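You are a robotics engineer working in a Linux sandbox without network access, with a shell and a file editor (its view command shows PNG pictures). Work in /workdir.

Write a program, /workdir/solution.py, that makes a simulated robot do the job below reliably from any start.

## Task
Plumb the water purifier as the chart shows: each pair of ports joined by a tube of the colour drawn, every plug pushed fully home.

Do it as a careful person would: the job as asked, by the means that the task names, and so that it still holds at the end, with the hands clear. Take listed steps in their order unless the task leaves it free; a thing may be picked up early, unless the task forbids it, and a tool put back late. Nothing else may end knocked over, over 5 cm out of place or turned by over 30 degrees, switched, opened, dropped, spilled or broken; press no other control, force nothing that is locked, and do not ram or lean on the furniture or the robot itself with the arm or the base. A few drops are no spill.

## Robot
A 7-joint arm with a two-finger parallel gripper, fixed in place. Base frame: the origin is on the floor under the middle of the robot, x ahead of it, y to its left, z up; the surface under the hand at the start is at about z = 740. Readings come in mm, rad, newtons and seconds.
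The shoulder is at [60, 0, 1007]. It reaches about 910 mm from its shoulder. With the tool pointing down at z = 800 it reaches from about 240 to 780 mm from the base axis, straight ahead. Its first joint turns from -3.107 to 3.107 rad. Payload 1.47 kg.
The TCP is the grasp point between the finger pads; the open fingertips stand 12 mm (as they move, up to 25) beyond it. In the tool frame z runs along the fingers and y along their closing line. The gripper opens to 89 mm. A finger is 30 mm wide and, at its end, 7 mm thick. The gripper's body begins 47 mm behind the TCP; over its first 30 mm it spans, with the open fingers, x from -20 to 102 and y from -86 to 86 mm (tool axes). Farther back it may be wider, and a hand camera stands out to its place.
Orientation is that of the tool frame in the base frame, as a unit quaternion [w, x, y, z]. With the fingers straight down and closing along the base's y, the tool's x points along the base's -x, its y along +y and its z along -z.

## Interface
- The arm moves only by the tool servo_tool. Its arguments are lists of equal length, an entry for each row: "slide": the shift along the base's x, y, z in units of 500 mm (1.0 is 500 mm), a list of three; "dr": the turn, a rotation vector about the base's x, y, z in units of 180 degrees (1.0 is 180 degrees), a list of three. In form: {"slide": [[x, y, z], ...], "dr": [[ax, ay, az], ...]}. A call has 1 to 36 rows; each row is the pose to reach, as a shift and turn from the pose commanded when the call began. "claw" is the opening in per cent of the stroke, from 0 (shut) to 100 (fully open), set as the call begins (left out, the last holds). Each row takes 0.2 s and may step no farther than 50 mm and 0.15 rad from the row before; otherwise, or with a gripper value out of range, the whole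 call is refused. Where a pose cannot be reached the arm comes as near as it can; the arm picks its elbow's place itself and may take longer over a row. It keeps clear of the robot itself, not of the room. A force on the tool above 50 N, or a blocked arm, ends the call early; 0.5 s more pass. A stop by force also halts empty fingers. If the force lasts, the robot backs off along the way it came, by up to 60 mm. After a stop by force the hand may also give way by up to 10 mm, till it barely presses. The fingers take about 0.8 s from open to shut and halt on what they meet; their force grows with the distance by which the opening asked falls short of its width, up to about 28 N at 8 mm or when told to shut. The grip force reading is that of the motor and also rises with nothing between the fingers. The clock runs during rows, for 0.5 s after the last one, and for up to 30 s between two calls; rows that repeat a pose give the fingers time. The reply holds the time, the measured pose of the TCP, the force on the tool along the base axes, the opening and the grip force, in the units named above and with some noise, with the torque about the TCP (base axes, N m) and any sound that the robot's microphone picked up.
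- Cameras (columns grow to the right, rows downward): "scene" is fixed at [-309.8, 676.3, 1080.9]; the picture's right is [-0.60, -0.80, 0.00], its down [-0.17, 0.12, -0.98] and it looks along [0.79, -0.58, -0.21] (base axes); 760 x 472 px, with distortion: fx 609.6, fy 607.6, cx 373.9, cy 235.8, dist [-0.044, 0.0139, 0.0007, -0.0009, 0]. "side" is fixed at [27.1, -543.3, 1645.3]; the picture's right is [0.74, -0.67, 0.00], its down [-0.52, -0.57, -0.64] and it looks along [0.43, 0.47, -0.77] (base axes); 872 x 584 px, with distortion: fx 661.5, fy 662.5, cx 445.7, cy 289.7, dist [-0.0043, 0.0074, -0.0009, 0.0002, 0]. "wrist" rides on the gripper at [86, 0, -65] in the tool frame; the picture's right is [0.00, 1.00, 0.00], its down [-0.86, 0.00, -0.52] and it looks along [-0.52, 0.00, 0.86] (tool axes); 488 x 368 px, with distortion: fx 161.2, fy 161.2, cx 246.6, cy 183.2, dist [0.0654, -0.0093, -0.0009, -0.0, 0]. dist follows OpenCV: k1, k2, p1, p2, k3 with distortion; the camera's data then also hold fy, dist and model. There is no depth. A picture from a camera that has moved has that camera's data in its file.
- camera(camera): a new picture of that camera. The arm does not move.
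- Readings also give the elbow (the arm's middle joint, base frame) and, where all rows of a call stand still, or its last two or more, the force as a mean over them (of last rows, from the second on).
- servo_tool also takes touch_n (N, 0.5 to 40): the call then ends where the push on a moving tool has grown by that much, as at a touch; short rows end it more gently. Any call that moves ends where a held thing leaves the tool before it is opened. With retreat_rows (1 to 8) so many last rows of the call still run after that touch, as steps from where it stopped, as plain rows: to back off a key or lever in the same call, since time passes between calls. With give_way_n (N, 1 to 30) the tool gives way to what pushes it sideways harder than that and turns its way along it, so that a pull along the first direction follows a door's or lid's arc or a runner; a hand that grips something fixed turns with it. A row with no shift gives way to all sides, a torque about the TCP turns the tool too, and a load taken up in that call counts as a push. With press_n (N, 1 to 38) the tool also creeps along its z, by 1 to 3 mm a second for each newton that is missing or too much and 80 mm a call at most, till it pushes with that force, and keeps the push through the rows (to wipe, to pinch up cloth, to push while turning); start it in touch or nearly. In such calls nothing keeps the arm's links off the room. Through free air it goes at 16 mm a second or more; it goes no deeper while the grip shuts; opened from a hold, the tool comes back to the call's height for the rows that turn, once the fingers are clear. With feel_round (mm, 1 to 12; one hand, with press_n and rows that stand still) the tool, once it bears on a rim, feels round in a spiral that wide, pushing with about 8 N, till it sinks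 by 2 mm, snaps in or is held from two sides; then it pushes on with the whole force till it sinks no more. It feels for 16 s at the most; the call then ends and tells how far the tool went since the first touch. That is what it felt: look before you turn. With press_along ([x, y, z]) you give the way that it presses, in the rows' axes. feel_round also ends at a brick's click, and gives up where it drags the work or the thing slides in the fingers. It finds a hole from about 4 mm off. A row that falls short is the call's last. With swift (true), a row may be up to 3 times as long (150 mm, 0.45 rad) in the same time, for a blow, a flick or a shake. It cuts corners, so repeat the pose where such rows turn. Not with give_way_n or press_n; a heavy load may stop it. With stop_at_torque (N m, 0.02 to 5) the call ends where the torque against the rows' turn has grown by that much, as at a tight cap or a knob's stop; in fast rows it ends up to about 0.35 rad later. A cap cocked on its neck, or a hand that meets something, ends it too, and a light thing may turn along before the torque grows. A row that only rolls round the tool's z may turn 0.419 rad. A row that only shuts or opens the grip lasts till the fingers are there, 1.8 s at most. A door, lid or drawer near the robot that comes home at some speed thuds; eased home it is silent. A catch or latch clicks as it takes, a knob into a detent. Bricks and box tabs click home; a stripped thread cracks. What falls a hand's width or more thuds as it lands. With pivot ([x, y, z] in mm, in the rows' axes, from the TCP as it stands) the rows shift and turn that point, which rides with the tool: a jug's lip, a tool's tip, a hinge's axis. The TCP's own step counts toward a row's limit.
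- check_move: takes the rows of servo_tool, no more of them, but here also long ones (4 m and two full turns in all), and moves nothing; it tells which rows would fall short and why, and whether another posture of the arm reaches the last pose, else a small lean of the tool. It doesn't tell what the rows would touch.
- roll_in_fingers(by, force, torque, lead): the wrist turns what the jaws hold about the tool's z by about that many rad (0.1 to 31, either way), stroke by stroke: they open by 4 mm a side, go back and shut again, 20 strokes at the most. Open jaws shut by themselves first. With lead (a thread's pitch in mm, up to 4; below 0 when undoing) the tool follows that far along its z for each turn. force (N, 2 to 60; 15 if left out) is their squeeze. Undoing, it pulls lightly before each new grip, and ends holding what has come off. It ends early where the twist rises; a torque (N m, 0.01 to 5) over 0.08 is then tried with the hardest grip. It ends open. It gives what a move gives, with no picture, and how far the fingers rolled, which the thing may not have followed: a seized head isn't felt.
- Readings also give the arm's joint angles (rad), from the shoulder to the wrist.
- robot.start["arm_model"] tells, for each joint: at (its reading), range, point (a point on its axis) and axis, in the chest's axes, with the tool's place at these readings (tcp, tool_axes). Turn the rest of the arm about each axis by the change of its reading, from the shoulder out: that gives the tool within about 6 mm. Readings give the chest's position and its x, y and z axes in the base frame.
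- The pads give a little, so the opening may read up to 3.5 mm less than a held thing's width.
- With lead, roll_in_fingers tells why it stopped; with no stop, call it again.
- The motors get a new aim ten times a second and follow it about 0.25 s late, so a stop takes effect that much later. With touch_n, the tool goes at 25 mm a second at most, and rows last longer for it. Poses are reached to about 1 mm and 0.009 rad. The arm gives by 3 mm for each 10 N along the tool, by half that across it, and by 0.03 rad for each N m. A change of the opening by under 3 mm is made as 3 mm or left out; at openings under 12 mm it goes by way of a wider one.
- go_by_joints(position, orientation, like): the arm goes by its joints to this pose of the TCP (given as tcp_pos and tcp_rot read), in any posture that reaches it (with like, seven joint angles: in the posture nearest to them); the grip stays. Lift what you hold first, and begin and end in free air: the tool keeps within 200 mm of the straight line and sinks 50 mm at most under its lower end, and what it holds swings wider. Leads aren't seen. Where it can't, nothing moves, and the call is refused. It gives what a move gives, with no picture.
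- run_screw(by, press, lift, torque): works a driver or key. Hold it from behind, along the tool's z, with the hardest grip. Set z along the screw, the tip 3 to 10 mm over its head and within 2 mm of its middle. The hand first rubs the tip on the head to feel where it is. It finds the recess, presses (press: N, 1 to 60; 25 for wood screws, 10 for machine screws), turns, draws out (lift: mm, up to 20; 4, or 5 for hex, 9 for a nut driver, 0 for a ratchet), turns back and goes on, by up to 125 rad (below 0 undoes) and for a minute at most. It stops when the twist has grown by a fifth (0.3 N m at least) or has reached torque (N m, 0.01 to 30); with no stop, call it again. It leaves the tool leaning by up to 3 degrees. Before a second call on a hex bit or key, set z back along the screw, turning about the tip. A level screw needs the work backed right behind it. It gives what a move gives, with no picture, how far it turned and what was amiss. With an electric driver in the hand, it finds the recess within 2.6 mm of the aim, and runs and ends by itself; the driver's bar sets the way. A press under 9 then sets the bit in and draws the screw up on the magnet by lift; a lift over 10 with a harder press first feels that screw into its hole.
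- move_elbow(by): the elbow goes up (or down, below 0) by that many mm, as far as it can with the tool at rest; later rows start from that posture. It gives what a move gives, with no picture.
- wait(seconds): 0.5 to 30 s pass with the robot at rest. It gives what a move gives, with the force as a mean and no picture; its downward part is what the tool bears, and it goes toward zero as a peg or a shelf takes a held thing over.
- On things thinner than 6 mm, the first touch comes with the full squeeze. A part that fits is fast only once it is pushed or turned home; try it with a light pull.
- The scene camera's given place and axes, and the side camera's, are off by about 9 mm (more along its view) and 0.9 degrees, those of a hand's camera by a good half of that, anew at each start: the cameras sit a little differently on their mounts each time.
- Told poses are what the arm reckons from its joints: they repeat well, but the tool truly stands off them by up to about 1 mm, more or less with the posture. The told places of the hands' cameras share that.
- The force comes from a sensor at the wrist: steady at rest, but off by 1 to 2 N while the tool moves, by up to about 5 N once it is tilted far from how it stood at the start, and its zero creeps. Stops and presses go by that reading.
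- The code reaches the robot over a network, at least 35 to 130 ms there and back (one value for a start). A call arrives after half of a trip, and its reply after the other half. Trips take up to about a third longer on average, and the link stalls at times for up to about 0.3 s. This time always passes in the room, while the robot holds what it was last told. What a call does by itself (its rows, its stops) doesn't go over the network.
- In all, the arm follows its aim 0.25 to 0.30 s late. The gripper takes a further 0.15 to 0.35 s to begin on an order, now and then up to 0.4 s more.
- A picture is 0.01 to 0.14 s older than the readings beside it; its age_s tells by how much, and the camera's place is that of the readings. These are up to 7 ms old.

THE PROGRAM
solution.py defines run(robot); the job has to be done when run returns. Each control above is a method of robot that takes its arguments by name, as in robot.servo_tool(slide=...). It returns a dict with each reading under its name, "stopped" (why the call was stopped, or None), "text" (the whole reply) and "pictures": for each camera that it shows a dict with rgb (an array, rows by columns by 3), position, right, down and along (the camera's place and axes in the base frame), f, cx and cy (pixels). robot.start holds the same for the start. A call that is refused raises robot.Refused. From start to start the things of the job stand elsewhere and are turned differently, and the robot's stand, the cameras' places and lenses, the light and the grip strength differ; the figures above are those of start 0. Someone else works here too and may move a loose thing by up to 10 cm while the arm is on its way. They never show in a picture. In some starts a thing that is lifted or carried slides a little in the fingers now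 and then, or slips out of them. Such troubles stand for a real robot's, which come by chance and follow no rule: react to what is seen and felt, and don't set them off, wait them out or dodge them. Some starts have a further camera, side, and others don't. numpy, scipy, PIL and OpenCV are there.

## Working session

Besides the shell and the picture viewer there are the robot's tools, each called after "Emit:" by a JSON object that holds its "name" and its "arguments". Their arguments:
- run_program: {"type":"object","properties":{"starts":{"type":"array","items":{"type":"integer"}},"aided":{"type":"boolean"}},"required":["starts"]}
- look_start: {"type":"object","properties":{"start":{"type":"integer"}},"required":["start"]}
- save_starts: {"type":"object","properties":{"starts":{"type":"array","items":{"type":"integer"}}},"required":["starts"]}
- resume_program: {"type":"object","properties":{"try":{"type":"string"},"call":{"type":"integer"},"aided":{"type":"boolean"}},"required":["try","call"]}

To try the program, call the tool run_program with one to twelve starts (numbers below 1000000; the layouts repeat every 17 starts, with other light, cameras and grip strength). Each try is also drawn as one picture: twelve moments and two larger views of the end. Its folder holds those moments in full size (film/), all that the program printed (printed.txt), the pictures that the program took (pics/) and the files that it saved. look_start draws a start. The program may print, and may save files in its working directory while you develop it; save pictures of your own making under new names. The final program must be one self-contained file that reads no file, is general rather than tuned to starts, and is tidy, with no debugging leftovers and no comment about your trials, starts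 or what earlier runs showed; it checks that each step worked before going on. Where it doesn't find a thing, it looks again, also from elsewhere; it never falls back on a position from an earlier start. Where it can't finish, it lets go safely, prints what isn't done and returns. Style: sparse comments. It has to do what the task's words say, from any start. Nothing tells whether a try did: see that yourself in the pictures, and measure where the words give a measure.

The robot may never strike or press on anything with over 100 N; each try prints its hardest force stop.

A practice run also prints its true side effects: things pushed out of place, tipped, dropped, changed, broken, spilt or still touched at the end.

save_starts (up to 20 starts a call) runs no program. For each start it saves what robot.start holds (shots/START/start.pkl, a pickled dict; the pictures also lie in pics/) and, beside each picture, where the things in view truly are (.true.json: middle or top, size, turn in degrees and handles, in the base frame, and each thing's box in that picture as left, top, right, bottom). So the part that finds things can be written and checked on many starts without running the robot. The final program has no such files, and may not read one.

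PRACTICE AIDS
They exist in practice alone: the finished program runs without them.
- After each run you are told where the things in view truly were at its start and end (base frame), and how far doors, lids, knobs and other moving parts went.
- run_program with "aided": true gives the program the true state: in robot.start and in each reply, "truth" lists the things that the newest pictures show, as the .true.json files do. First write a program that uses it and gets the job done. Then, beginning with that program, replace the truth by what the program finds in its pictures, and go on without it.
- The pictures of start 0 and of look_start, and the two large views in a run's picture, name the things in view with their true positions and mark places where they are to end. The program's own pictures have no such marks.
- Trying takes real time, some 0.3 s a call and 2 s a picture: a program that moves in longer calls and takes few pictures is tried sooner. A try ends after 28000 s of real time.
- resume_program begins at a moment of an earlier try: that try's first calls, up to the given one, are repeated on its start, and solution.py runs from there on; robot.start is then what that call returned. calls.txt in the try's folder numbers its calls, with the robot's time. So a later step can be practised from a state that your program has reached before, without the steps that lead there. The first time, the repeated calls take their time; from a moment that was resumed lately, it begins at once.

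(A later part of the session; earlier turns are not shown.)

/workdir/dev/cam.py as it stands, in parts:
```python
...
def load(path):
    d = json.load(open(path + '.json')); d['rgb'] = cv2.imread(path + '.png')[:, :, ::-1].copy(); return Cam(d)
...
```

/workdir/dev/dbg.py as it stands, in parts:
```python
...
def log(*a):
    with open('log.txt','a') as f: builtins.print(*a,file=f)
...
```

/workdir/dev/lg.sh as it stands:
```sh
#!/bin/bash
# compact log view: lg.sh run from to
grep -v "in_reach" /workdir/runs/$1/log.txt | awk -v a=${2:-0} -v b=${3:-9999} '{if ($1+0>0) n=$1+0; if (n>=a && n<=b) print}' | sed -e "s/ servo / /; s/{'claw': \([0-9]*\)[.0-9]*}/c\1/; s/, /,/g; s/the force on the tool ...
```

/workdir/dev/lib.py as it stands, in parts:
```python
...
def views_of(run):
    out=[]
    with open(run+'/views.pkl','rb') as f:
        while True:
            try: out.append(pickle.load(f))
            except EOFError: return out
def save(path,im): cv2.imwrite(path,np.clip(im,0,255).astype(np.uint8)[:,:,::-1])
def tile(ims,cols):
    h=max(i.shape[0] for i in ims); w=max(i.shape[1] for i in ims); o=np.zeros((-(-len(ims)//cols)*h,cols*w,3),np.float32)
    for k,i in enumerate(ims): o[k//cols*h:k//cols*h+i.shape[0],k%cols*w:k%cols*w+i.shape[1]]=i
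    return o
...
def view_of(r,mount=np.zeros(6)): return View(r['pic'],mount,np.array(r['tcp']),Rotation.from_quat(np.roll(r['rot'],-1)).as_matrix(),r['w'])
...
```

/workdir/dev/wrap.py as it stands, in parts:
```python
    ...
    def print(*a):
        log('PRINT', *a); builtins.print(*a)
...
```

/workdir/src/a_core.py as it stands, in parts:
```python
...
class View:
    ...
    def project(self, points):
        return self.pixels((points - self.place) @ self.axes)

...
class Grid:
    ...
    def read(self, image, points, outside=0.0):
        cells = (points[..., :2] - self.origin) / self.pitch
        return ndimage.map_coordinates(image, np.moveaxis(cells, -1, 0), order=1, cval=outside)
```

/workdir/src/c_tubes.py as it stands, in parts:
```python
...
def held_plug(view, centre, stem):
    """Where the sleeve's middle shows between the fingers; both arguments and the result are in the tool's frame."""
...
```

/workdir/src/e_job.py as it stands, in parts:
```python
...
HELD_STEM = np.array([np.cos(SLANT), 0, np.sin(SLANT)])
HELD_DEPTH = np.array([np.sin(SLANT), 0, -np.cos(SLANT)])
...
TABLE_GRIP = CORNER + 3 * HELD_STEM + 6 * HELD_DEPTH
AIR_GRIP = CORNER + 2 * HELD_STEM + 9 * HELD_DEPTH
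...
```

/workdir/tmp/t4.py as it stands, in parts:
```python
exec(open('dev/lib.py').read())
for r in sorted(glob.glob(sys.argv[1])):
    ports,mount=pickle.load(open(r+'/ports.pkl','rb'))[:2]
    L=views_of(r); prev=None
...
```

Emit:
{"name": "run_program", "arguments": {"starts": [20,31,32,29], "aided": true}}

```text
start 20: the program ran to its end; ended at 893 s after 598 calls; force stops 1, the hardest at 50 N; side effects: none; picture: runs/018_start20/film.png
truly, at the start (base frame, mm): red tube middle [481.0, 220.0, 745.0]; red tube plug middle [357.0, 228.0, 747.0], turned -94.0 degrees; red tube plug middle [605.0, 211.0, 747.0], turned -94.0 degrees; white tube middle [544.0, -325.0, 745.0]; white tube plug middle [420.0, -336.0, 747.0], turned -85.0 degrees; white tube plug middle [668.0, -314.0, 747.0], turned -85.0 degrees; white tube middle [562.0, 229.0, 745.0]; white tube plug middle [438.0, 242.0, 747.0], turned -96.0 degrees; white tube plug middle [686.0, 216.0, 747.0], turned -96.0 degrees; white tube middle [485.0, 365.0, 747.0]; white tube plug middle [370.0, 319.0, 747.0], turned -68.0 degrees; white tube plug middle [598.0, 419.0, 747.0], turned -58.0 degrees; blue tube middle [618.0, -358.0, 745.0]; blue tube plug middle [494.0, -358.0, 747.0], turned -90.0 degrees; blue tube plug middle [743.0, -358.0, 747.0], turned -90.0 degrees; blue tube middle [592.0, 397.0, 745.0]
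truly, at the end (base frame, mm): red tube middle [412.0, 107.0, 879.0]; red tube plug middle [419.0, 72.0, 812.0], turned -9.0 degrees; red tube plug middle [403.0, 140.0, 812.0], turned 44.0 degrees; white tube middle [462.0, -178.0, 878.0]; white tube plug middle [498.0, -169.0, 812.0], turned 176.0 degrees; white tube plug middle [427.0, -171.0, 812.0], turned 5.0 degrees; white tube middle [478.0, 109.0, 879.0]; white tube plug middle [489.0, 75.0, 812.0], turned 5.0 degrees; white tube plug middle [469.0, 143.0, 812.0], turned 18.0 degrees; white tube middle [490.0, 75.0, 886.0]; white tube plug middle [559.0, 78.0, 812.0], turned -3.0 degrees; white tube plug middle [376.0, 64.0, 880.0], turned -153.0 degrees; blue tube middle [603.0, -176.0, 877.0]; blue tube plug middle [638.0, -164.0, 812.0], turned -156.0 degrees; blue tube plug middle [567.0, -166.0, 812.0], turned 3.0 degrees; blue tube middle [633.0, 114.0, 880.0]
retrying: the plug did not go in
retrying: the fingers closed to 0 mm
retrying: the fingers closed to 0 mm
retrying: the fingers closed to 0 mm
retrying: the plug did not go in
retrying: no way to bend the tube to its second port
retrying: no way to bend the tube to its second port
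retrying: no way to bend the tube to its second port
retrying: no way to bend the tube to its second port
retrying: a move ended early: stopped in row 6: the held thing left the tool; the commanded pose is now the measured one
retrying: a move ended early: stopped in row 5: the held thing left the tool; the commanded pose is now the measured one
retrying: no way to a pose
retrying: no way to a pose
retrying: no way to bend the tube to its second port
retrying: no way to a pose
retrying: the plug did not go in

start 31: the program ran to its end; ended at 1005 s after 693 calls; force stops 1, the hardest at 50 N; side effects: none; picture: runs/018_start31/film.png
truly, at the start (base frame, mm): red tube middle [649.0, 310.0, 745.0]; red tube plug middle [525.0, 304.0, 747.0], turned -85.0 degrees; red tube plug middle [774.0, 307.0, 747.0], turned -94.0 degrees; white tube middle [504.0, -234.0, 745.0]; white tube plug middle [379.0, -234.0, 747.0], turned -90.0 degrees; white tube plug middle [628.0, -234.0, 747.0], turned -90.0 degrees; white tube middle [544.0, 337.0, 745.0]; white tube plug middle [420.0, 328.0, 747.0], turned -84.0 degrees; white tube plug middle [669.0, 338.0, 747.0], turned -91.0 degrees; white tube middle [653.0, 407.0, 747.0]; white tube plug middle [529.0, 398.0, 747.0], turned -85.0 degrees; white tube plug middle [777.0, 416.0, 747.0], turned -86.0 degrees; blue tube middle [609.0, -261.0, 745.0]; blue tube plug middle [486.0, -280.0, 747.0], turned -81.0 degrees; blue tube plug middle [732.0, -241.0, 747.0], turned -81.0 degrees; blue tube middle [580.0, 405.0, 745.0]
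truly, at the end (base frame, mm): red tube middle [396.0, 199.0, 879.0]; red tube plug middle [388.0, 233.0, 812.0], turned -158.0 degrees; red tube plug middle [405.0, 165.0, 812.0], turned -176.0 degrees; white tube middle [454.0, -86.0, 877.0]; white tube plug middle [490.0, -74.0, 812.0], turned -174.0 degrees; white tube plug middle [420.0, -78.0, 812.0], turned -15.0 degrees; white tube middle [550.0, 209.0, 879.0]; white tube plug middle [557.0, 243.0, 812.0], turned 164.0 degrees; white tube plug middle [545.0, 174.0, 812.0], turned -149.0 degrees; white tube middle [459.0, 224.0, 878.0]; white tube plug middle [439.0, 286.0, 819.0], turned -153.0 degrees; white tube plug middle [475.0, 170.0, 812.0], turned -170.0 degrees; blue tube middle [594.0, -76.0, 877.0]; blue tube plug middle [630.0, -65.0, 812.0], turned -172.0 degrees; blue tube plug middle [559.0, -70.0, 812.0], turned 3.0 degrees; blue tube middle [619.0, 213.0, 879.0]
retrying: the plug did not go in
retrying: the plug did not go in
retrying: no way to bend the tube to its second port
retrying: no way to bend the tube to its second port
retrying: no way to bend the tube to its second port
retrying: no way to bend the tube to its second port
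retrying: the plug did not go in
retrying: the plug did not go in
retrying: the fingers closed to 0 mm
retrying: the fingers closed to 0 mm
retrying: the fingers closed to 0 mm

start 32: the program ran to its end; ended at 902 s after 569 calls; force stops 4, the hardest at 50 N; side effects: none; picture: runs/018_start32/film.png
truly, at the start (base frame, mm): red tube middle [525.0, 320.0, 745.0]; red tube plug middle [401.0, 330.0, 747.0], turned -95.0 degrees; red tube plug middle [649.0, 309.0, 747.0], turned -95.0 degrees; white tube middle [469.0, -226.0, 745.0]; white tube plug middle [345.0, -222.0, 747.0], turned -92.0 degrees; white tube plug middle [594.0, -230.0, 747.0], turned -92.0 degrees; white tube middle [455.0, 347.0, 745.0]; white tube plug middle [331.0, 353.0, 747.0], turned -93.0 degrees; white tube plug middle [580.0, 341.0, 747.0], turned -93.0 degrees; white tube middle [598.0, 371.0, 745.0]; white tube plug middle [475.0, 386.0, 747.0], turned -97.0 degrees; white tube plug middle [722.0, 356.0, 747.0], turned -97.0 degrees; blue tube middle [641.0, -287.0, 745.0]; blue tube plug middle [518.0, -265.0, 747.0], turned -100.0 degrees; blue tube plug middle [763.0, -308.0, 747.0], turned -100.0 degrees; blue tube middle [529.0, 472.0, 745.0]
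truly, at the end (base frame, mm): red tube middle [367.0, 194.0, 879.0]; red tube plug middle [361.0, 227.0, 812.0], turned -162.0 degrees; red tube plug middle [372.0, 159.0, 812.0], turned -180.0 degrees; white tube middle [417.0, -105.0, 881.0]; white tube plug middle [362.0, -85.0, 812.0], turned -154.0 degrees; white tube plug middle [480.0, -128.0, 828.0], turned -64.0 degrees; white tube middle [435.0, 191.0, 879.0]; white tube plug middle [442.0, 156.0, 812.0], turned -6.0 degrees; white tube plug middle [427.0, 225.0, 812.0], turned 28.0 degrees; white tube middle [520.0, 188.0, 879.0]; white tube plug middle [531.0, 221.0, 812.0], turned 141.0 degrees; white tube plug middle [511.0, 153.0, 812.0], turned -178.0 degrees; blue tube middle [535.0, -99.0, 878.0]; blue tube plug middle [572.0, -93.0, 812.0], turned 173.0 degrees; blue tube plug middle [501.0, -91.0, 812.0], turned -3.0 degrees; blue tube middle [589.0, 185.0, 879.0]
retrying: the plug did not go in
retrying: the plug did not go in
retrying: the plug did not go in
retrying: no way to a pose
retrying: no way to a pose
retrying: the fingers closed to 0 mm
retrying: a move ended early: stopped in row 6: the held thing left the tool; the commanded pose is now the measured one

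start 29: the program ran to its end; ended at 1288 s after 901 calls; force stops 2, the hardest at 50 N; side effects: none; picture: runs/018_start29/film.png
truly, at the start (base frame, mm): red tube middle [535.0, 345.0, 745.0]; red tube plug middle [411.0, 346.0, 747.0], turned -90.0 degrees; red tube plug middle [660.0, 345.0, 747.0], turned -90.0 degrees; white tube middle [555.0, -323.0, 748.0]; white tube plug middle [565.0, -199.0, 747.0], turned -97.0 degrees; white tube plug middle [537.0, -446.0, 747.0], turned 163.0 degrees; white tube middle [578.0, 415.0, 745.0]; white tube plug middle [454.0, 401.0, 747.0], turned -83.0 degrees; white tube plug middle [702.0, 429.0, 747.0], turned -84.0 degrees; white tube middle [508.0, 426.0, 745.0]; white tube plug middle [384.0, 411.0, 747.0], turned -83.0 degrees; white tube plug middle [631.0, 441.0, 747.0], turned -83.0 degrees; blue tube middle [636.0, -313.0, 751.0]; blue tube plug middle [619.0, -436.0, 747.0], turned -9.0 degrees; blue tube plug middle [653.0, -190.0, 747.0], turned -7.0 degrees; blue tube middle [531.0, 554.0, 745.0]
truly, at the end (base frame, mm): red tube middle [461.0, 237.0, 879.0]; red tube plug middle [470.0, 203.0, 812.0], turned 2.0 degrees; red tube plug middle [452.0, 270.0, 812.0], turned 20.0 degrees; white tube middle [559.0, -14.0, 836.0]; white tube plug middle [487.0, -40.0, 812.0], turned -76.0 degrees; white tube plug middle [668.0, -5.0, 794.0], turned -99.0 degrees; white tube middle [529.0, 243.0, 879.0]; white tube plug middle [518.0, 275.0, 812.0], turned -150.0 degrees; white tube plug middle [540.0, 208.0, 812.0], turned -173.0 degrees; white tube middle [598.0, 270.0, 880.0]; white tube plug middle [585.0, 335.0, 824.0], turned -156.0 degrees; white tube plug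 middle [609.0, 213.0, 812.0], turned -170.0 degrees; blue tube middle [556.0, -24.0, 882.0]; blue tube plug middle [627.0, -30.0, 812.0], turned 159.0 degrees; blue tube plug middle [443.0, -7.0, 872.0], turned 29.0 degrees; blue tube middle [512.0, 503.0, 745.0]
retrying: the fingers closed to 0 mm
retrying: the fingers closed to 0 mm
retrying: the fingers closed to 0 mm
retrying: the fingers closed to 0 mm
retrying: no way to a pose
retrying: no way to a pose
retrying: no way to a pose
retrying: no way to a pose
retrying: the plug did not go in
retrying: the plug did not go in
retrying: the plug did not go in
retrying: a move ended early: None
retrying: the plug did not go in
retrying: the plug did not go in
retrying: the plug did not go in
retrying: no way to bend the tube to its second port
retrying: no way to bend the tube to its second port
retrying: no way to bend the tube to its second port
retrying: the plug did not go in
retrying: the plug did not go in
retrying: the plug did not go in
retrying: the plug did not go in
retrying: the plug did not go in
retrying: the plug did not go in
retrying: the plug did not go in
retrying: the plug did not go in
not done: black DRAIN RESTRICTOR OUT
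not done: black WASTE RESTRICTOR IN
not done: blue TASTE OUT FAUCET
```

```bash
cd /workdir
W=135 dev/lg.sh 018_start32 25 130 | sed 's/ q \[[^]]*\]//'
```

```text
25 find_again pic
    lying_plug [755.26,-307.21,747.33] [0.98,-0.18,0.0] 1.43
27 go 2 c33 t 39.5 [742.6,-305.0,790.8] F [0.0,-0.2,-0.1] w 30.0
28 close_on 4 {touch_n: 5} t 41.0 [742.9,-304.6,769.5] F [0.0,-0.1,-0.2] w 30.0
29 close_on 1 c0 t 42.3 [742.9,-304.6,769.4] F [0.1,-0.1,-0.1] w 13.7
30 go 27  t 48.4 [500.7,-69.0,861.8] F [0.5,0.0,-0.7] w 13.7
31 sight pic
    hole_beside [500.27,-91.0,806.96] 0.6200000047683716
    held_plug [-7.51,-1.6,24.59]
32 go 1  t 49.5 [502.2,-69.4,852.5] F [-0.3,-0.5,-0.9] w 13.7
33 seat 5 {touch_n: 4} t 51.4 [502.7,-69.5,844.8] F [0.2,-0.5,-0.1] w 13.7 stopped in row 5: t
34 seat 8 {press_n: 20,give_way_n: 2} t 53.7 [503.7,-68.2,837.5] F [-2.2,0.1,18.3] w 13.7
35 seat 4 {press_n: 1.5,give_way_n: 2} t 55.2 [503.1,-68.8,837.9] F [2.5,-1.3,2.6] w 13.7
36 seat 2  t 56.3 [502.7,-68.9,838.1] F [4.9,-1.2,-3.5] w 13.7
37 push_home 1 c29 t 58.2 [501.0,-69.7,838.8] F [-0.1,-0.4,-0.7] w 25.6
38 push_home 4  t 59.8 [500.5,-79.9,864.5] F [-0.1,-0.1,-0.8] w 25.6
39 push_home 1 c0 t 61.3 [500.6,-80.0,864.4] F [0.4,-0.6,-0.5] w 5.2
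40 push_home 7 {press_n: 22,give_way_n: 1} t 63.4 [503.3,-79.1,860.5] F [-0.9,-0.5,20.4] w 5.2
41 push_home 4 {press_n: 31,give_way_n: 1} t 64.9 [503.5,-78.2,859.2] F [-2.2,0.1,29.5] w 5.2
42 push_home 6 {press_n: 38,give_way_n: 1} t 66.8 [502.7,-77.7,854.9] F [-1.4,0.4,37.5] w 5.2 
43 push_home 5 {press_n: 3,give_way_n: 1} t 68.5 [500.2,-77.9,857.1] F [3.1,0.1,5.3] w 5.2
44 finish_plug 1 c33 t 70.9 [496.5,-78.6,853.1] F [0.0,-0.2,-0.5] w 30.0
45 finish_plug 1  t 71.8 [498.4,-47.3,874.6] F [0.2,-0.4,-0.6] w 30.0
46 go 15 c100 t 75.5 [499.1,-114.9,1019.9] F [-0.2,-0.4,-0.3] w 88.8
47 go 3 c100 t 76.7 [499.2,-125.6,1027.2] F [0.0,-0.2,-0.4] w 88.8
48 repose go_by 0  t 77.9 [498.9,-124.9,1028.1] F [0.0,-0.2,-0.4] w 88.8
49 find_free_end pic
    standing_tube [499.8,-273.98,875.71] [-0.01,-0.94,-0.35] 3.42
50 go 5  t 79.9 [500.8,-185.2,959.5] F [-0.3,-0.6,-0.8] w 88.8
51 second_plug pic
    hanging_plug [499.71,-274.81,876.23] [0.01,-0.94,-0.35] 1.73
52 go 3  t 81.4 [499.7,-254.3,946.6] F [0.0,-0.4,-0.5] w 88.8
53 second_plug pic
    hanging_plug [499.63,-273.39,879.62] [0.01,-0.93,-0.38] 1.78
54 go 3 c67 t 83.0 [499.0,-270.0,900.1] F [-0.1,-0.2,-1.1] w 59.5
55 second_plug 1 c0 t 84.7 [499.1,-269.8,900.5] F [-0.2,-0.3,-0.6] w 13.7
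56 go 26  t 90.5 [587.5,-92.0,932.3] F [0.0,-0.3,-0.9] w 14.0
57 go 6  t 92.4 [573.4,-74.9,860.7] F [0.3,-0.7,-0.5] w 14.0
58 sight pic
    hole_beside [570.07,-93.79,807.7] 0.6299999952316284
    held_plug [-7.46,-1.6,19.98]
59 go 1  t 93.5 [574.2,-75.9,849.8] F [0.2,-0.5,-0.7] w 14.0
60 seat 5 {touch_n: 4} t 95.4 [574.2,-75.7,842.3] F [-0.1,-0.1,-0.4] w 14.0 stopped in row 5: 
61 seat 8 {press_n: 20,give_way_n: 2} t 97.7 [574.8,-74.3,834.5] F [-3.0,0.9,19.4] w 13.7
62 seat 4 {press_n: 1.5,give_way_n: 2} t 99.2 [574.5,-74.7,834.7] F [3.2,-0.7,1.7] w 13.7
63 seat 2  t 100.3 [574.5,-74.8,834.8] F [5.0,-0.7,-2.3] w 13.7
64 push_home 1 c29 t 102.1 [572.5,-75.1,834.7] F [-0.3,-0.4,-0.9] w 25.6
65 push_home 4  t 103.6 [572.6,-82.5,864.9] F [-0.3,-0.2,-0.3] w 25.6
66 push_home 1 c0 t 105.1 [572.9,-82.6,865.0] F [0.9,-0.1,-0.5] w 4.8
67 push_home 7 {press_n: 22,give_way_n: 1} t 107.2 [575.9,-81.5,860.4] F [-2.3,-0.1,21.9] w 4.8 q [-0.31,0.35,0.31,1.93,-0.57,1.0,-1.08
68 push_home 4 {press_n: 31,give_way_n: 1} t 108.7 [575.1,-81.4,855.2] F [-2.9,0.1,26.8] w 4.8
69 push_home 5 {press_n: 3,give_way_n: 1} t 110.4 [572.5,-81.6,858.7] F [2.8,-0.2,4.7] w 4.8
70 finish_plug 1 c33 t 112.3 [570.1,-82.1,854.2] F [-0.1,-0.2,-0.3] w 30.0
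71 finish_plug 1  t 113.4 [575.4,-50.5,876.7] F [-0.1,-0.2,-0.5] w 30.0
72 go 16 c100 t 117.3 [486.3,-231.3,975.9] F [0.0,0.0,-0.2] w 88.8
73 go 2 c100 t 118.4 [479.8,-244.4,975.9] F [0.1,-0.1,-0.3] w 88.8
74 view_side pic
PLUMB (white,SEDIMENT OUT,CARBON IN) cost 16.9 [ 585. -230.  747.] cpu 10
75 go 14 c34 t 125.2 [533.0,-246.4,819.2] F [0.0,0.1,0.2] w 30.8
76 find_again pic
    lying_plug [585.57,-229.22,747.33] [1.0,-0.03,0.0] 1.46
78 go 2 c34 t 126.5 [572.9,-233.6,791.5] F [0.2,-0.1,0.2] w 30.8
79 close_on 4 {touch_n: 5} t 128.1 [573.2,-233.2,769.3] F [0.0,0.1,0.1] w 30.8
80 close_on 1 c0 t 129.6 [573.1,-233.3,769.8] F [0.1,-0.1,1.2] w 14.4
81 go 27  t 136.5 [359.9,-63.3,862.1] F [-0.3,-0.3,-1.2] w 14.0
82 sight pic
    hole_beside [360.07,-85.08,807.2] 0.6700000166893005
    held_plug [-5.9,-1.2,26.51]
83 go 1  t 137.5 [362.1,-63.8,856.3] F [0.4,-0.7,-1.2] w 14.0
84 seat 5 {touch_n: 4} t 139.7 [361.8,-63.7,847.5] F [-0.2,-0.6,-0.2] w 14.0 stopped in row 5
85 seat 8 {press_n: 20,give_way_n: 2} t 142.0 [363.5,-62.1,839.6] F [-1.0,-1.0,16.9] w 14.0
86 seat 4 {press_n: 1.5,give_way_n: 2} t 143.4 [362.9,-62.9,840.1] F [2.2,-1.3,3.3] w 14.0
87 seat 2  t 144.5 [362.7,-63.0,840.2] F [3.6,-0.8,-2.2] w 14.0
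88 go 1  t 145.4 [360.5,-63.8,864.2] F [0.0,-0.5,-0.8] w 14.0
89 sight pic
    hole_beside [360.5,-85.1,807.23] 0.6600000262260437
    held_plug [-6.23,-0.8,26.12]
90 go 1  t 146.5 [360.4,-61.2,855.3] F [-0.1,-0.4,-0.8] w 14.0
91 seat 6 {touch_n: 4} t 148.3 [362.3,-60.9,849.8] F [-0.1,-1.1,0.5] w 14.0 stopped in row 6:
92 go 1  t 149.2 [362.3,-61.2,853.9] F [-0.1,-0.5,-1.1] w 14.0
93 go 1  t 150.1 [361.5,-66.4,855.0] F [-0.5,-0.5,-1.1] w 14.0
94 seat 5 {touch_n: 4} t 151.8 [361.7,-65.7,850.0] F [-0.1,-0.6,-1.0] w 14.0 stopped in row 5:
95 go 1  t 152.7 [361.1,-66.4,853.9] F [-0.1,-0.5,-1.0] w 14.0
96 go 1  t 153.6 [362.6,-58.4,855.2] F [0.0,-0.4,-0.6] w 14.0
97 seat 5 {touch_n: 4} t 155.2 [362.8,-58.1,850.5] F [-0.4,-0.2,0.0] w 14.0 stopped in row 5:
98 go 1  t 156.1 [362.6,-58.4,854.9] F [-0.2,-0.4,-1.0] w 14.0
99 go 1  t 157.0 [361.7,-70.0,855.6] F [-0.1,-0.3,-1.0] w 14.0
100 seat 5 {touch_n: 4} t 158.5 [362.0,-69.7,850.6] F [-0.3,-0.1,-0.2] w 14.0 stopped in row 4
101 go 1  t 159.4 [362.0,-69.7,854.7] F [-0.2,-0.5,-1.0] w 14.0
102 go 1  t 160.3 [362.3,-55.2,855.2] F [-0.2,-0.4,-1.0] w 14.0
103 seat 5 {touch_n: 4} t 161.8 [362.6,-54.9,850.6] F [-0.3,-0.1,-0.2] w 14.0 stopped in row 
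104 go 1  t 162.7 [362.5,-55.1,854.6] F [-0.2,-0.6,-1.1] w 14.0
105 go 1  t 163.8 [361.1,-72.9,855.2] F [-0.3,-0.5,-1.0] w 14.0
106 seat 5 {touch_n: 4} t 165.4 [361.7,-72.4,850.6] F [-0.3,-0.2,-0.3] w 14.0 stopped in row 
107 go 1  t 166.3 [361.5,-72.2,854.6] F [-0.1,-0.5,-1.0] w 14.0
108 back_along 28  t 172.6 [573.7,-234.0,774.9] F [0.0,0.0,-0.2] w 14.0
PRINT retrying: the plug did not go in
109 recover 1 c36 t 174.0 [573.5,-233.6,774.9] F [0.0,0.0,-0.1] w 31.6
110 recover 1  t 174.9 [572.7,-232.8,799.2] F [0.1,0.7,0.2] w 31.6
111 rise 4  t 176.4 [573.1,-233.4,972.0] F [-0.2,0.6,-0.2] w 31.6
112 go 11 c100 t 179.4 [475.5,-338.8,974.7] F [-0.1,-0.4,-0.1] w 88.8
113 view_side pic
PLUMB (black,DRAIN,RESTRICTOR OUT) cost 3.9 [ 680. -347.  747.] cpu 13
114 go 13 c33 t 185.1 [626.4,-356.1,818.4] F [0.0,0.3,-0.5] w 29.6
115 find_again pic
    lying_plug [680.09,-346.6,747.33] [0.98,0.21,0.0] 0.98
117 go 2 c33 t 186.6 [667.4,-347.7,790.5] F [0.0,-0.1,-0.2] w 29.6
118 close_on 4 {touch_n: 5} t 188.2 [667.8,-348.9,768.9] F [-0.3,0.2,0.0] w 29.6
119 close_on 1 c0 t 189.6 [667.5,-348.5,768.5] F [0.0,-0.2,-0.1] w 13.7
120 go 27  t 195.7 [363.3,-136.6,861.7] F [-0.2,-0.7,-1.1] w 13.7
121 sight pic
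    hole_beside [357.02,-158.16,807.33] 0.6299999952316284
    held_plug [-7.51,-1.6,24.59]
122 go 1  t 196.8 [364.7,-137.0,853.0] F [0.3,-0.9,-1.0] w 13.7
123 seat 5 {touch_n: 4} t 198.7 [364.8,-137.0,845.9] F [-0.2,-0.6,-0.3] w 13.7 stopped in row 5
124 seat 8 {press_n: 20,give_way_n: 2} t 201.0 [365.9,-136.9,839.2] F [-2.5,-1.1,20.3] w 13.7
125 seat 4 {press_n: 1.5,give_way_n: 2} t 202.5 [365.4,-137.4,839.7] F [2.0,-0.8,3.1] w 13.7
126 seat 2  t 203.6 [365.4,-137.4,839.8] F [2.6,-1.9,-1.9] w 13.7
127 go 1  t 204.5 [362.9,-137.7,861.8] F [-0.1,-0.7,-1.2] w 13.7
128 sight pic
    hole_beside [357.07,-158.18,807.2] 0.6299999952316284
    held_plug [-7.51,-1.2,24.59]
129 go 1  t 205.5 [365.5,-135.7,853.0] F [0.0,-0.6,-1.3] w 13.7
130 seat 5 {touch_n: 4} t 207.2 [365.6,-136.1,847.7] F [0.0,-1.3,-0.5] w 13.7 stopped in row 5
```

```bash
cd /workdir && cat > dev/parse.py <<'E'
import re,ast,numpy as np
def parse(run):
    out=[]
    for line in open(run+'/log.txt'):
        m=re.match(r"(\d+) (\S+) (servo|go_by|move_) (\d+) (\{.*?\})? ?t ([\d.]+) (\[.*?\]) F (\[.*?\]) w ([\d.]+) q (\[.*?\])(.*)",line)
        if m: out.append(dict(n=int(m[1]),tag=m[2],kind=m[3],rows=int(m[4]),opt=ast.literal_eval(re.sub(r'np.float64\((.*?)\)',r'\1',m[5])) if m[5] else {},t=float(m[6]),p=np.array(eval(m[7])),F=np.array(eval(m[8])),w=float(m[9]),q=np.array(eval(m[10])),rest=m[11].strip()))
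        else: out.append(dict(tag='text',line=line.rstrip(),n=out[-1]['n'] if out else 0,opt={}))
    return out
E
cat > tmp/t5.py <<'E'
import sys,glob; exec(open('dev/parse.py').read())
for r in sorted(glob.glob(sys.argv[1])):
    L=parse(r); S=[]; first=False
    for i,l in enumerate(L):
        if l['tag']=='text' and 'held_plug' in l['line'] and L[i-3].get('rows',0)>1: first=True
        if l['tag']=='seat' and 'touch_n' in l['opt'] and first:
            first=False; a=L[i-1]; d=a['p'][2]-4-l['p'][2]; s='%d d%.1f'%(l['n'],d)
            if 'press_n' in L[i+1]['opt']: s+=' sink%.1f F%.0f tug%.1f'%(l['p'][2]-L[i+1]['p'][2],L[i+1]['F'][2],L[i+3]['F'][2]-a['F'][2])
            S.append(s)
    print(r,' | '.join(S))
    S=[]
    for i,l in enumerate(L):
        if l['tag'] in('push_home','seat') and ('snap' in l['rest'] or 'limit' in l['rest']): S.append('%d:%s%s%s(%.0f)'%(l['n'],l['opt'].get('press_n','step'),'S'*('snap' in l['rest']),'!'*('limit' in l['rest']),L[i-1]['F'][2]))
    print('   ',' '.join(S))
E
python tmp/t5.py 'runs/018*'
```

```text
runs/018_start20 35 d3.7 sink7.8 F20 tug-1.8 | 62 d3.8 sink7.7 F18 tug-0.2 | 146 d3.0 sink7.4 F18 tug-1.0 | 185 d3.4 sink7.2 F18 tug-3.1 | 212 d4.7 sink7.3 F19 tug-2.3 | 236 d4.1 sink7.4 F17 tug-2.1 | 262 d3.2 sink6.8 F19 tug-1.6 | 286 d3.2 sink7.1 F18 tug-2.6 | 361 d3.5 sink9.4 F18 tug-2.0 | 386 d2.3 sink8.4 F19 tug-4.1 | 411 d4.1 sink8.9 F19 tug-2.5 | 436 d3.8 sink7.1 F19 tug-2.4 | 474 d4.2 sink8.2 F18 tug-3.4 | 527 d5.3 sink7.4 F20 tug-1.2 | 567 d3.2 sink8.0 F18 tug-2.4 | 592 d5.3 sink9.7 F15 tug-1.3
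    44:38S(28) 194:38S(30) 220:31S!(21) 244:31S(22) 270:31S(20) 295:38S(30) 369:31S(21) 395:38S(29) 420:38S(28) 446:stepS(35) 485:stepS(39) 576:38S(30) 594:1.5S(15)
runs/018_start29 34 d4.6 sink8.0 F20 tug-2.4 | 110 d4.1 sink5.9 F20 tug-1.9 | 151 d2.0 | 186 d5.8 sink7.9 F13 tug-1.5 | 230 d-4.3 | 268 d5.5 sink6.6 F17 tug-1.9 | 293 d-0.5 | 324 d-4.1 | 342 d-4.1 | 381 d-4.0 | 425 d5.4 sink7.7 F19 tug-1.6 | 449 d2.1 | 519 d5.3 sink9.7 F17 tug1.7 | 559 d-4.0 | 598 d5.8 sink1.3 F20 tug0.0 | 642 d5.6 sink8.8 F16 tug-3.8 | 667 d1.5 | 699 d6.1 sink7.6 F19 tug-1.4 | 740 d5.6 sink0.8 F20 tug0.1 | 782 d5.3 sink1.5 F18 tug0.3 | 821 d2.8 sink8.1 F18 tug-1.0 | 869 d4.7 sink10.5 F18 tug-0.6
    41:22S(0) 118:31S(21) 276:31S(21) 307:31S!(21) 433:31S(20) 651:38S!(30) 681:31S(22)
runs/018_start31 33 d2.1 sink9.6 F20 tug-2.9 | 60 d-0.4 | 96 d1.2 | 145 d0.3 | 190 d0.1 | 258 d1.7 sink8.5 F20 tug-2.4 | 285 d4.2 sink5.8 F18 tug-1.7 | 309 d5.4 sink7.7 F20 tug-2.6 | 336 d4.4 sink6.3 F19 tug-2.3 | 360 d0.9 | 400 d4.6 sink7.7 F18 tug-1.8 | 425 d0.2 | 514 d4.7 sink8.6 F17 tug-1.5 | 539 d4.0 sink5.3 F19 tug-2.0 | 575 d2.1 | 603 d1.4 | 644 d3.0 sink10.4 F18 tug-1.2 | 674 d1.8
    42:38S(29) 80:31S(20) 205:38S(30) 267:38S!(29) 293:31S(20) 318:38S(28) 345:38S(29) 408:31S(22) 522:31S(21) 560:38S(29) 586:31S(21) 629:38S(30) 658:22S(-0) 689:38S(29)
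runs/018_start32 33 d3.7 sink7.3 F18 tug-2.6 | 60 d3.5 sink7.8 F19 tug-1.6 | 84 d4.8 sink7.9 F17 tug-1.0 | 123 d3.1 sink6.7 F20 tug-0.9 | 162 d4.1 sink7.4 F20 tug-3.9 | 187 d5.8 sink7.7 F16 tug-5.7 | 212 d1.6 | 243 d3.8 sink6.8 F17 tug-1.5 | 306 d2.3 sink8.9 F18 tug-1.4 | 343 d4.0 sink8.2 F18 tug-2.3 | 380 d3.9 sink7.3 F20 tug-3.5 | 404 d3.7 sink7.0 F19 tug-2.5 | 428 d4.9 sink7.0 F19 tug-2.4 | 454 d5.4 sink7.6 F18 tug-2.3 | 478 d5.7 sink8.6 F18 tug-2.7 | 502 d3.4 sink7.4 F18 tug-2.1 | 526 d5.2 sink8.9 F19 tug-2.8 | 550 d0.2
    42:38S(30) 68:31S(22) 171:38S(27) 196:38S!(31) 225:22S(-0) 325:38S!(29) 351:31S(20) 388:31S(21) 413:38S(30) 437:38S!(30) 463:38S(30) 486:31S(20) 511:38S!(30) 533:22S(0) 565:38S(29)
```

```bash
cd /workdir && cat > tmp/sights.py <<'E'
exec(open('dev/lib.py').read())
ims=[]
for spec in sys.argv[1:]:
    r,ns=spec.split(':'); ns=[int(x) for x in ns.split(',')]; r='runs/'+r
    ports,mount=pickle.load(open(r+'/ports.pkl','rb'))[:2]; prev=None
    for l in views_of(r):
        if l['tag']!='sight': prev=l['tag']; continue
        if not any(0<=n-l['n']<=3 for n in ns): continue
        v=view_of(l,mount); grip=TABLE_GRIP if prev=='find_again' else AIR_GRIP; h=held_plug(v,grip,HELD_STEM)
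        k=1.9; im=cv2.resize(l['pic']['rgb'][125:290,182:312],None,fx=k,fy=k,interpolation=cv2.INTER_CUBIC)
        for u in (-13,13,28):
            p=(v.project(v.tcp+v.tool@(h+u*HELD_STEM))-[182,125]+.5)*k; cv2.line(im,(int(p[0])+22,int(p[1])),(int(p[0])+32,int(p[1])),(0,255,0),1)
        P=[t for t in l['truth'] or [] if 'plug' in t['name']]; s=''
        if P:
            t=min(P,key=lambda t:np.linalg.norm(np.array(t['centre'])-v.tcp)); q=v.tool.T@(np.array(t['centre'])-v.tcp)-grip-7.5*HELD_STEM
            if np.linalg.norm(q)<30: s='a%.1f d%.1f t%d'%(q@HELD_STEM,q@HELD_DEPTH,t['tilt'])
        cv2.putText(im,'%s %d s%.1f'%(r[-2:],l['n'],(h-grip)@HELD_STEM),(3,14),0,.5,(255,0,255)); cv2.putText(im,s,(3,305),0,.5,(255,255,0)); ims.append(im)
save('tmp/a.png',tile(ims,6))
E
python tmp/sights.py 018_start29:151,230,293,324,342,381,449,559,598,667,740,782 018_start31:60,96,145,190,425,603
```

```text
(no output)
```

View /workdir/tmp/a.png

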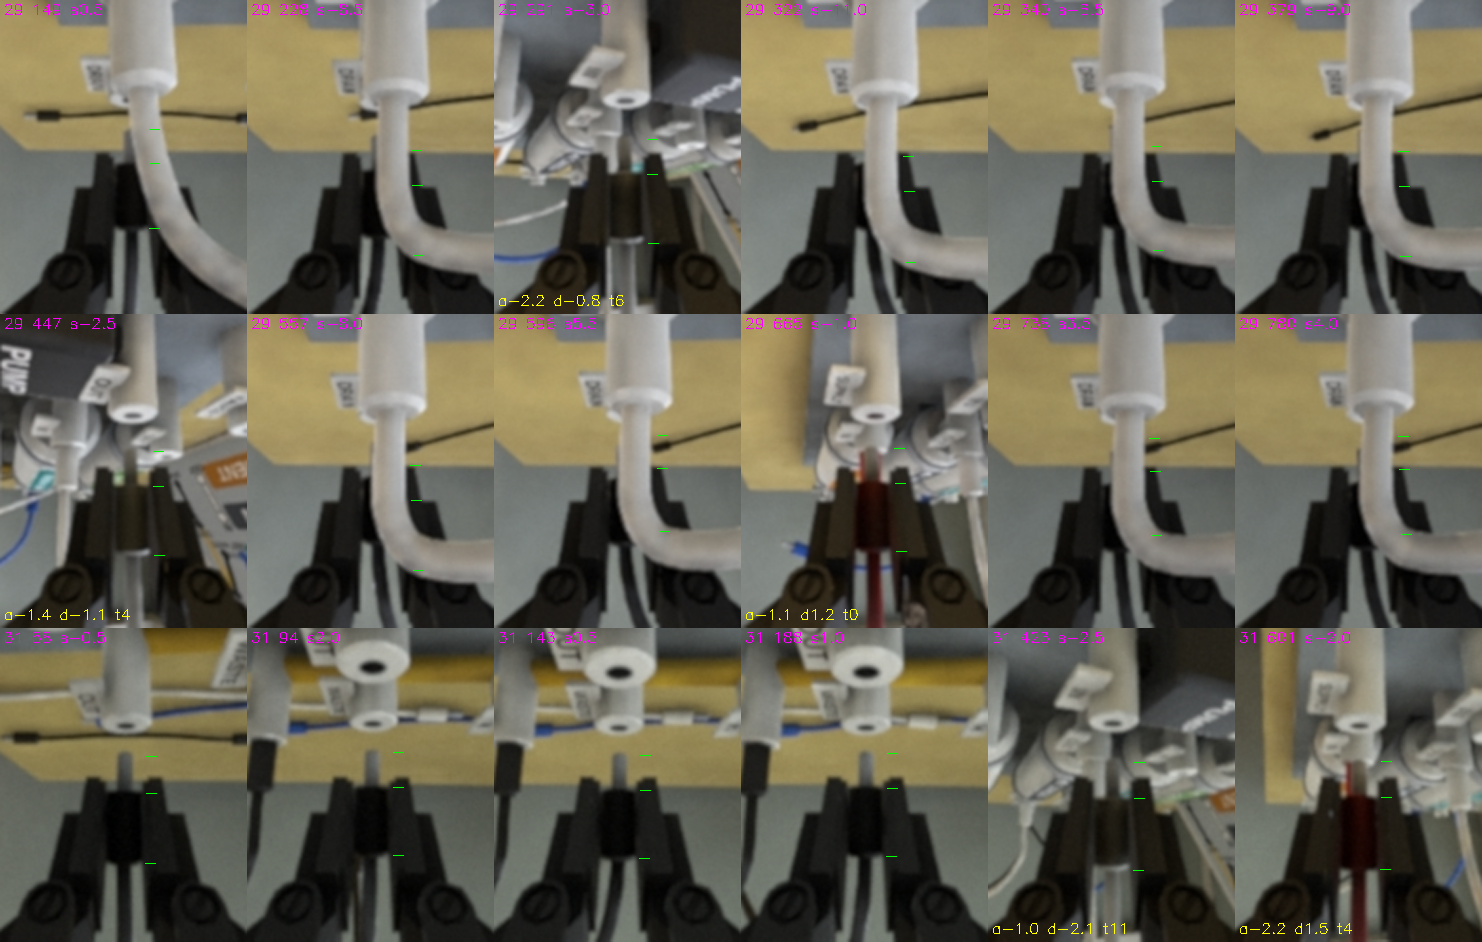

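```bash
cd /workdir && F='s/ q \[[^]]*\]//; s/stopped in row/SR/'; W=190 dev/lg.sh 018_start31 57 76 | sed "$F" | cut -c1-120;  W=190 dev/lg.sh 018_start31 93 120 | sed "$F"| cut -c1-120 | grep -v " go "; W=190 dev/lg.sh 018_start31 187 200 | sed "$F"| cut -c1-120| grep -v " go "; python -c "
import pickle,numpy as np
for s in (20,29,31,32):
    p,m=pickle.load(open('runs/018_start%d/ports.pkl'%s,'rb')); print(s,m.round(3),{k:v[:2].round(1).tolist() for k,v in p.items() if k in('SEDIMENT OUT','CARBON IN','MEMBRANE OUT','TASTE IN','SEDIMENT IN','SUPPLY','MEMBRANE IN','WASTE')})"
```

```text
57 go 7  t 91.1 [506.3,-124.6,859.9] F [0.6,-0.2,0.1] w 14.1
58 sight pic
    hole_beside [506.22,-143.95,806.58] 0.3700000047683716
    held_plug [-7.14,-0.6,20.36]
59 go 1  t 91.9 [506.9,-124.7,849.1] F [0.6,-0.4,0.3] w 14.1
60 seat 5 {touch_n: 4} t 93.4 [506.5,-125.2,845.5] F [0.4,-0.1,0.6] w 14.1 SR 5: touch
61 go 1  t 94.2 [506.3,-125.5,849.0] F [0.4,-0.2,0.1] w 14.1
62 go 1  t 95.0 [507.5,-122.1,849.8] F [0.4,-0.5,0.0] w 14.1
63 seat 5 {touch_n: 4} t 96.5 [508.0,-122.1,845.1] F [0.5,-0.2,0.4] w 14.1 SR 5: touch
64 go 1  t 97.3 [507.6,-122.7,849.6] F [0.8,-0.5,0.0] w 14.1
65 go 1  t 98.2 [506.4,-128.5,850.3] F [0.6,-0.2,0.3] w 14.1
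66 seat 5 {touch_n: 4} t 99.9 [507.2,-129.4,844.2] F [0.5,-0.7,0.3] w 14.1 SR 5: touch
67 go 1  t 100.7 [506.0,-128.5,848.5] F [0.5,-0.5,0.2] w 14.1
68 go 1  t 101.5 [506.6,-118.9,849.6] F [0.4,-0.6,-0.1] w 14.1
69 seat 5 {touch_n: 4} t 103.3 [507.2,-118.2,843.8] F [0.2,0.3,1.0] w 14.1 SR 5: touch
70 go 1  t 104.2 [506.7,-119.0,847.4] F [0.5,-0.3,0.4] w 14.1
71 go 1  t 105.0 [506.4,-131.9,848.8] F [0.5,-0.1,0.2] w 14.1
72 seat 5 {touch_n: 4} t 106.8 [506.9,-131.4,841.8] F [0.6,-0.2,0.5] w 14.1 SR 5: touch
73 seat 8 {press_n: 20,give_way_n: 2} t 109.0 [507.0,-129.9,835.8] F [-0.3,0.2,17.0] w 14.1
74 seat 4 {press_n: 1.5,give_way_n: 2} t 110.4 [507.1,-130.1,835.9] F [2.2,0.3,3.4] w 14.1
75 seat 2  t 111.4 [506.7,-130.2,836.0] F [4.7,-0.4,-2.8] w 14.1
76 push_home 1 c29 t 113.1 [504.9,-131.0,837.0] F [0.2,-0.4,0.1] w 25.5
94 sight pic
    hole_beside [561.22,-113.59,805.93] 0.3799999952316284
    held_plug [-7.19,-0.6,24.97]
96 seat 5 {touch_n: 4} t 146.9 [560.8,-92.6,847.0] F [-0.1,-0.7,0.8] w 13.7 SR 5: touch
99 seat 5 {touch_n: 4} t 150.1 [560.3,-88.2,847.5] F [-0.2,-0.5,0.8] w 13.7 SR 5: touch
102 seat 5 {touch_n: 4} t 153.3 [560.3,-95.0,844.4] F [-0.8,-0.5,3.7] w 13.7
103 seat 8 {press_n: 20,give_way_n: 2} t 155.5 [561.1,-94.1,837.1] F [-2.9,0.1,18.9] w 13.7
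104 seat 4 {press_n: 1.5,give_way_n: 2} t 156.9 [560.8,-94.1,837.2] F [2.8,-0.8,1.6] w 13.7
105 seat 2  t 157.9 [560.4,-94.3,837.4] F [3.7,-1.1,-1.1] w 13.7
107 sight pic
    hole_beside [561.59,-113.57,806.58] 0.4099999964237213
    held_plug [-7.51,-0.4,24.59]
109 seat 5 {touch_n: 4} t 161.5 [559.6,-86.6,847.5] F [0.1,-0.4,1.1] w 14.1 SR 5: touch
112 seat 5 {touch_n: 4} t 164.7 [561.0,-97.6,847.0] F [0.0,-0.3,0.4] w 13.7 SR 5: touch
115 seat 5 {touch_n: 4} t 168.1 [560.0,-83.1,846.1] F [0.2,-0.6,0.2] w 13.7 SR 5: touch
116 seat 8 {press_n: 20,give_way_n: 2} t 170.3 [560.7,-81.4,832.4] F [-2.9,1.5,18.8] w 13.7
117 seat 4 {press_n: 1.5,give_way_n: 2} t 171.7 [557.7,-82.1,833.1] F [0.1,-0.3,1.5] w 13.7
118 seat 2  t 172.7 [557.6,-82.1,834.9] F [0.1,-0.4,0.3] w 13.7
120 sight pic
    hole_beside [561.54,-113.57,806.43] 0.33000001311302185
    held_plug [-8.48,-0.4,23.44]
188 sight pic
    hole_beside [561.6,-113.57,806.43] 0.3700000047683716
    held_plug [-7.83,-0.4,24.21]
190 seat 5 {touch_n: 4} t 286.3 [560.5,-91.8,846.9] F [0.3,-1.5,0.8] w 14.1 SR 5: touch
193 seat 5 {touch_n: 4} t 289.4 [561.2,-88.3,847.3] F [-0.1,-0.6,0.8] w 14.1 SR 5: touch
196 seat 5 {touch_n: 4} t 293.2 [560.3,-94.9,844.1] F [0.2,-0.8,0.9] w 14.1 SR 5: touch
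197 seat 8 {press_n: 20,give_way_n: 2} t 295.4 [561.2,-93.7,836.7] F [-0.9,0.0,17.8] w 13.7
198 seat 4 {press_n: 1.5,give_way_n: 2} t 296.8 [560.9,-94.4,837.1] F [3.8,-1.2,1.8] w 13.7
199 seat 2  t 297.8 [560.7,-94.5,837.2] F [5.6,-1.5,-2.2] w 14.1
200 push_home 1 c29 t 299.6 [560.7,-94.6,837.2] F [0.0,-0.8,0.2] w 25.5
20 [-4.227e+00  2.779e+00  2.238e+00  2.000e-03 -3.000e-03 -1.000e-03] {'SUPPLY': [402.4, 139.6], 'SEDIMENT IN': [417.8, 72.0], 'MEMBRANE IN': [557.7, 77.4], 'SEDIMENT OUT': [426.5, -171.7], 'CARBON IN': [496.5, -168.9], 'MEMBRANE OUT': [566.4, -166.5], 'TASTE IN': [636.3, -164.0], 'WASTE': [567.9, -212.5]}
29 [-2.616e+00  5.140e-01 -2.501e+00  4.000e-03 -2.000e-03  5.000e-03] {'SUPPLY': [451.3, 270.9], 'SEDIMENT IN': [468.9, 204.0], 'MEMBRANE IN': [608.7, 213.7], 'SEDIMENT OUT': [485.5, -39.3], 'CARBON IN': [555.6, -34.5], 'MEMBRANE OUT': [625.5, -29.7], 'TASTE IN': [695.2, -24.6], 'WASTE': [628.7, -75.6]}
31 [ 6.190e-01  2.623e+00  3.620e+00  3.000e-03 -6.000e-03 -5.000e-03] {'SUPPLY': [387.1, 233.8], 'SEDIMENT IN': [404.2, 167.0], 'MEMBRANE IN': [543.7, 175.5], 'SEDIMENT OUT': [419.0, -76.4], 'CARBON IN': [488.9, -72.1], 'MEMBRANE OUT': [558.7, -67.8], 'TASTE IN': [628.3, -63.5], 'WASTE': [561.5, -113.6]}
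32 [-1.58  -2.652 -1.944 -0.004 -0.004 -0.008] {'SUPPLY': [360.1, 227.2], 'SEDIMENT IN': [370.3, 158.8], 'MEMBRANE IN': [510.1, 153.1], 'SEDIMENT OUT': [360.1, -85.1], 'CARBON IN': [430.1, -88.0], 'MEMBRANE OUT': [500.0, -91.0], 'TASTE IN': [570.1, -93.8], 'WASTE': [498.0, -136.9]}
```

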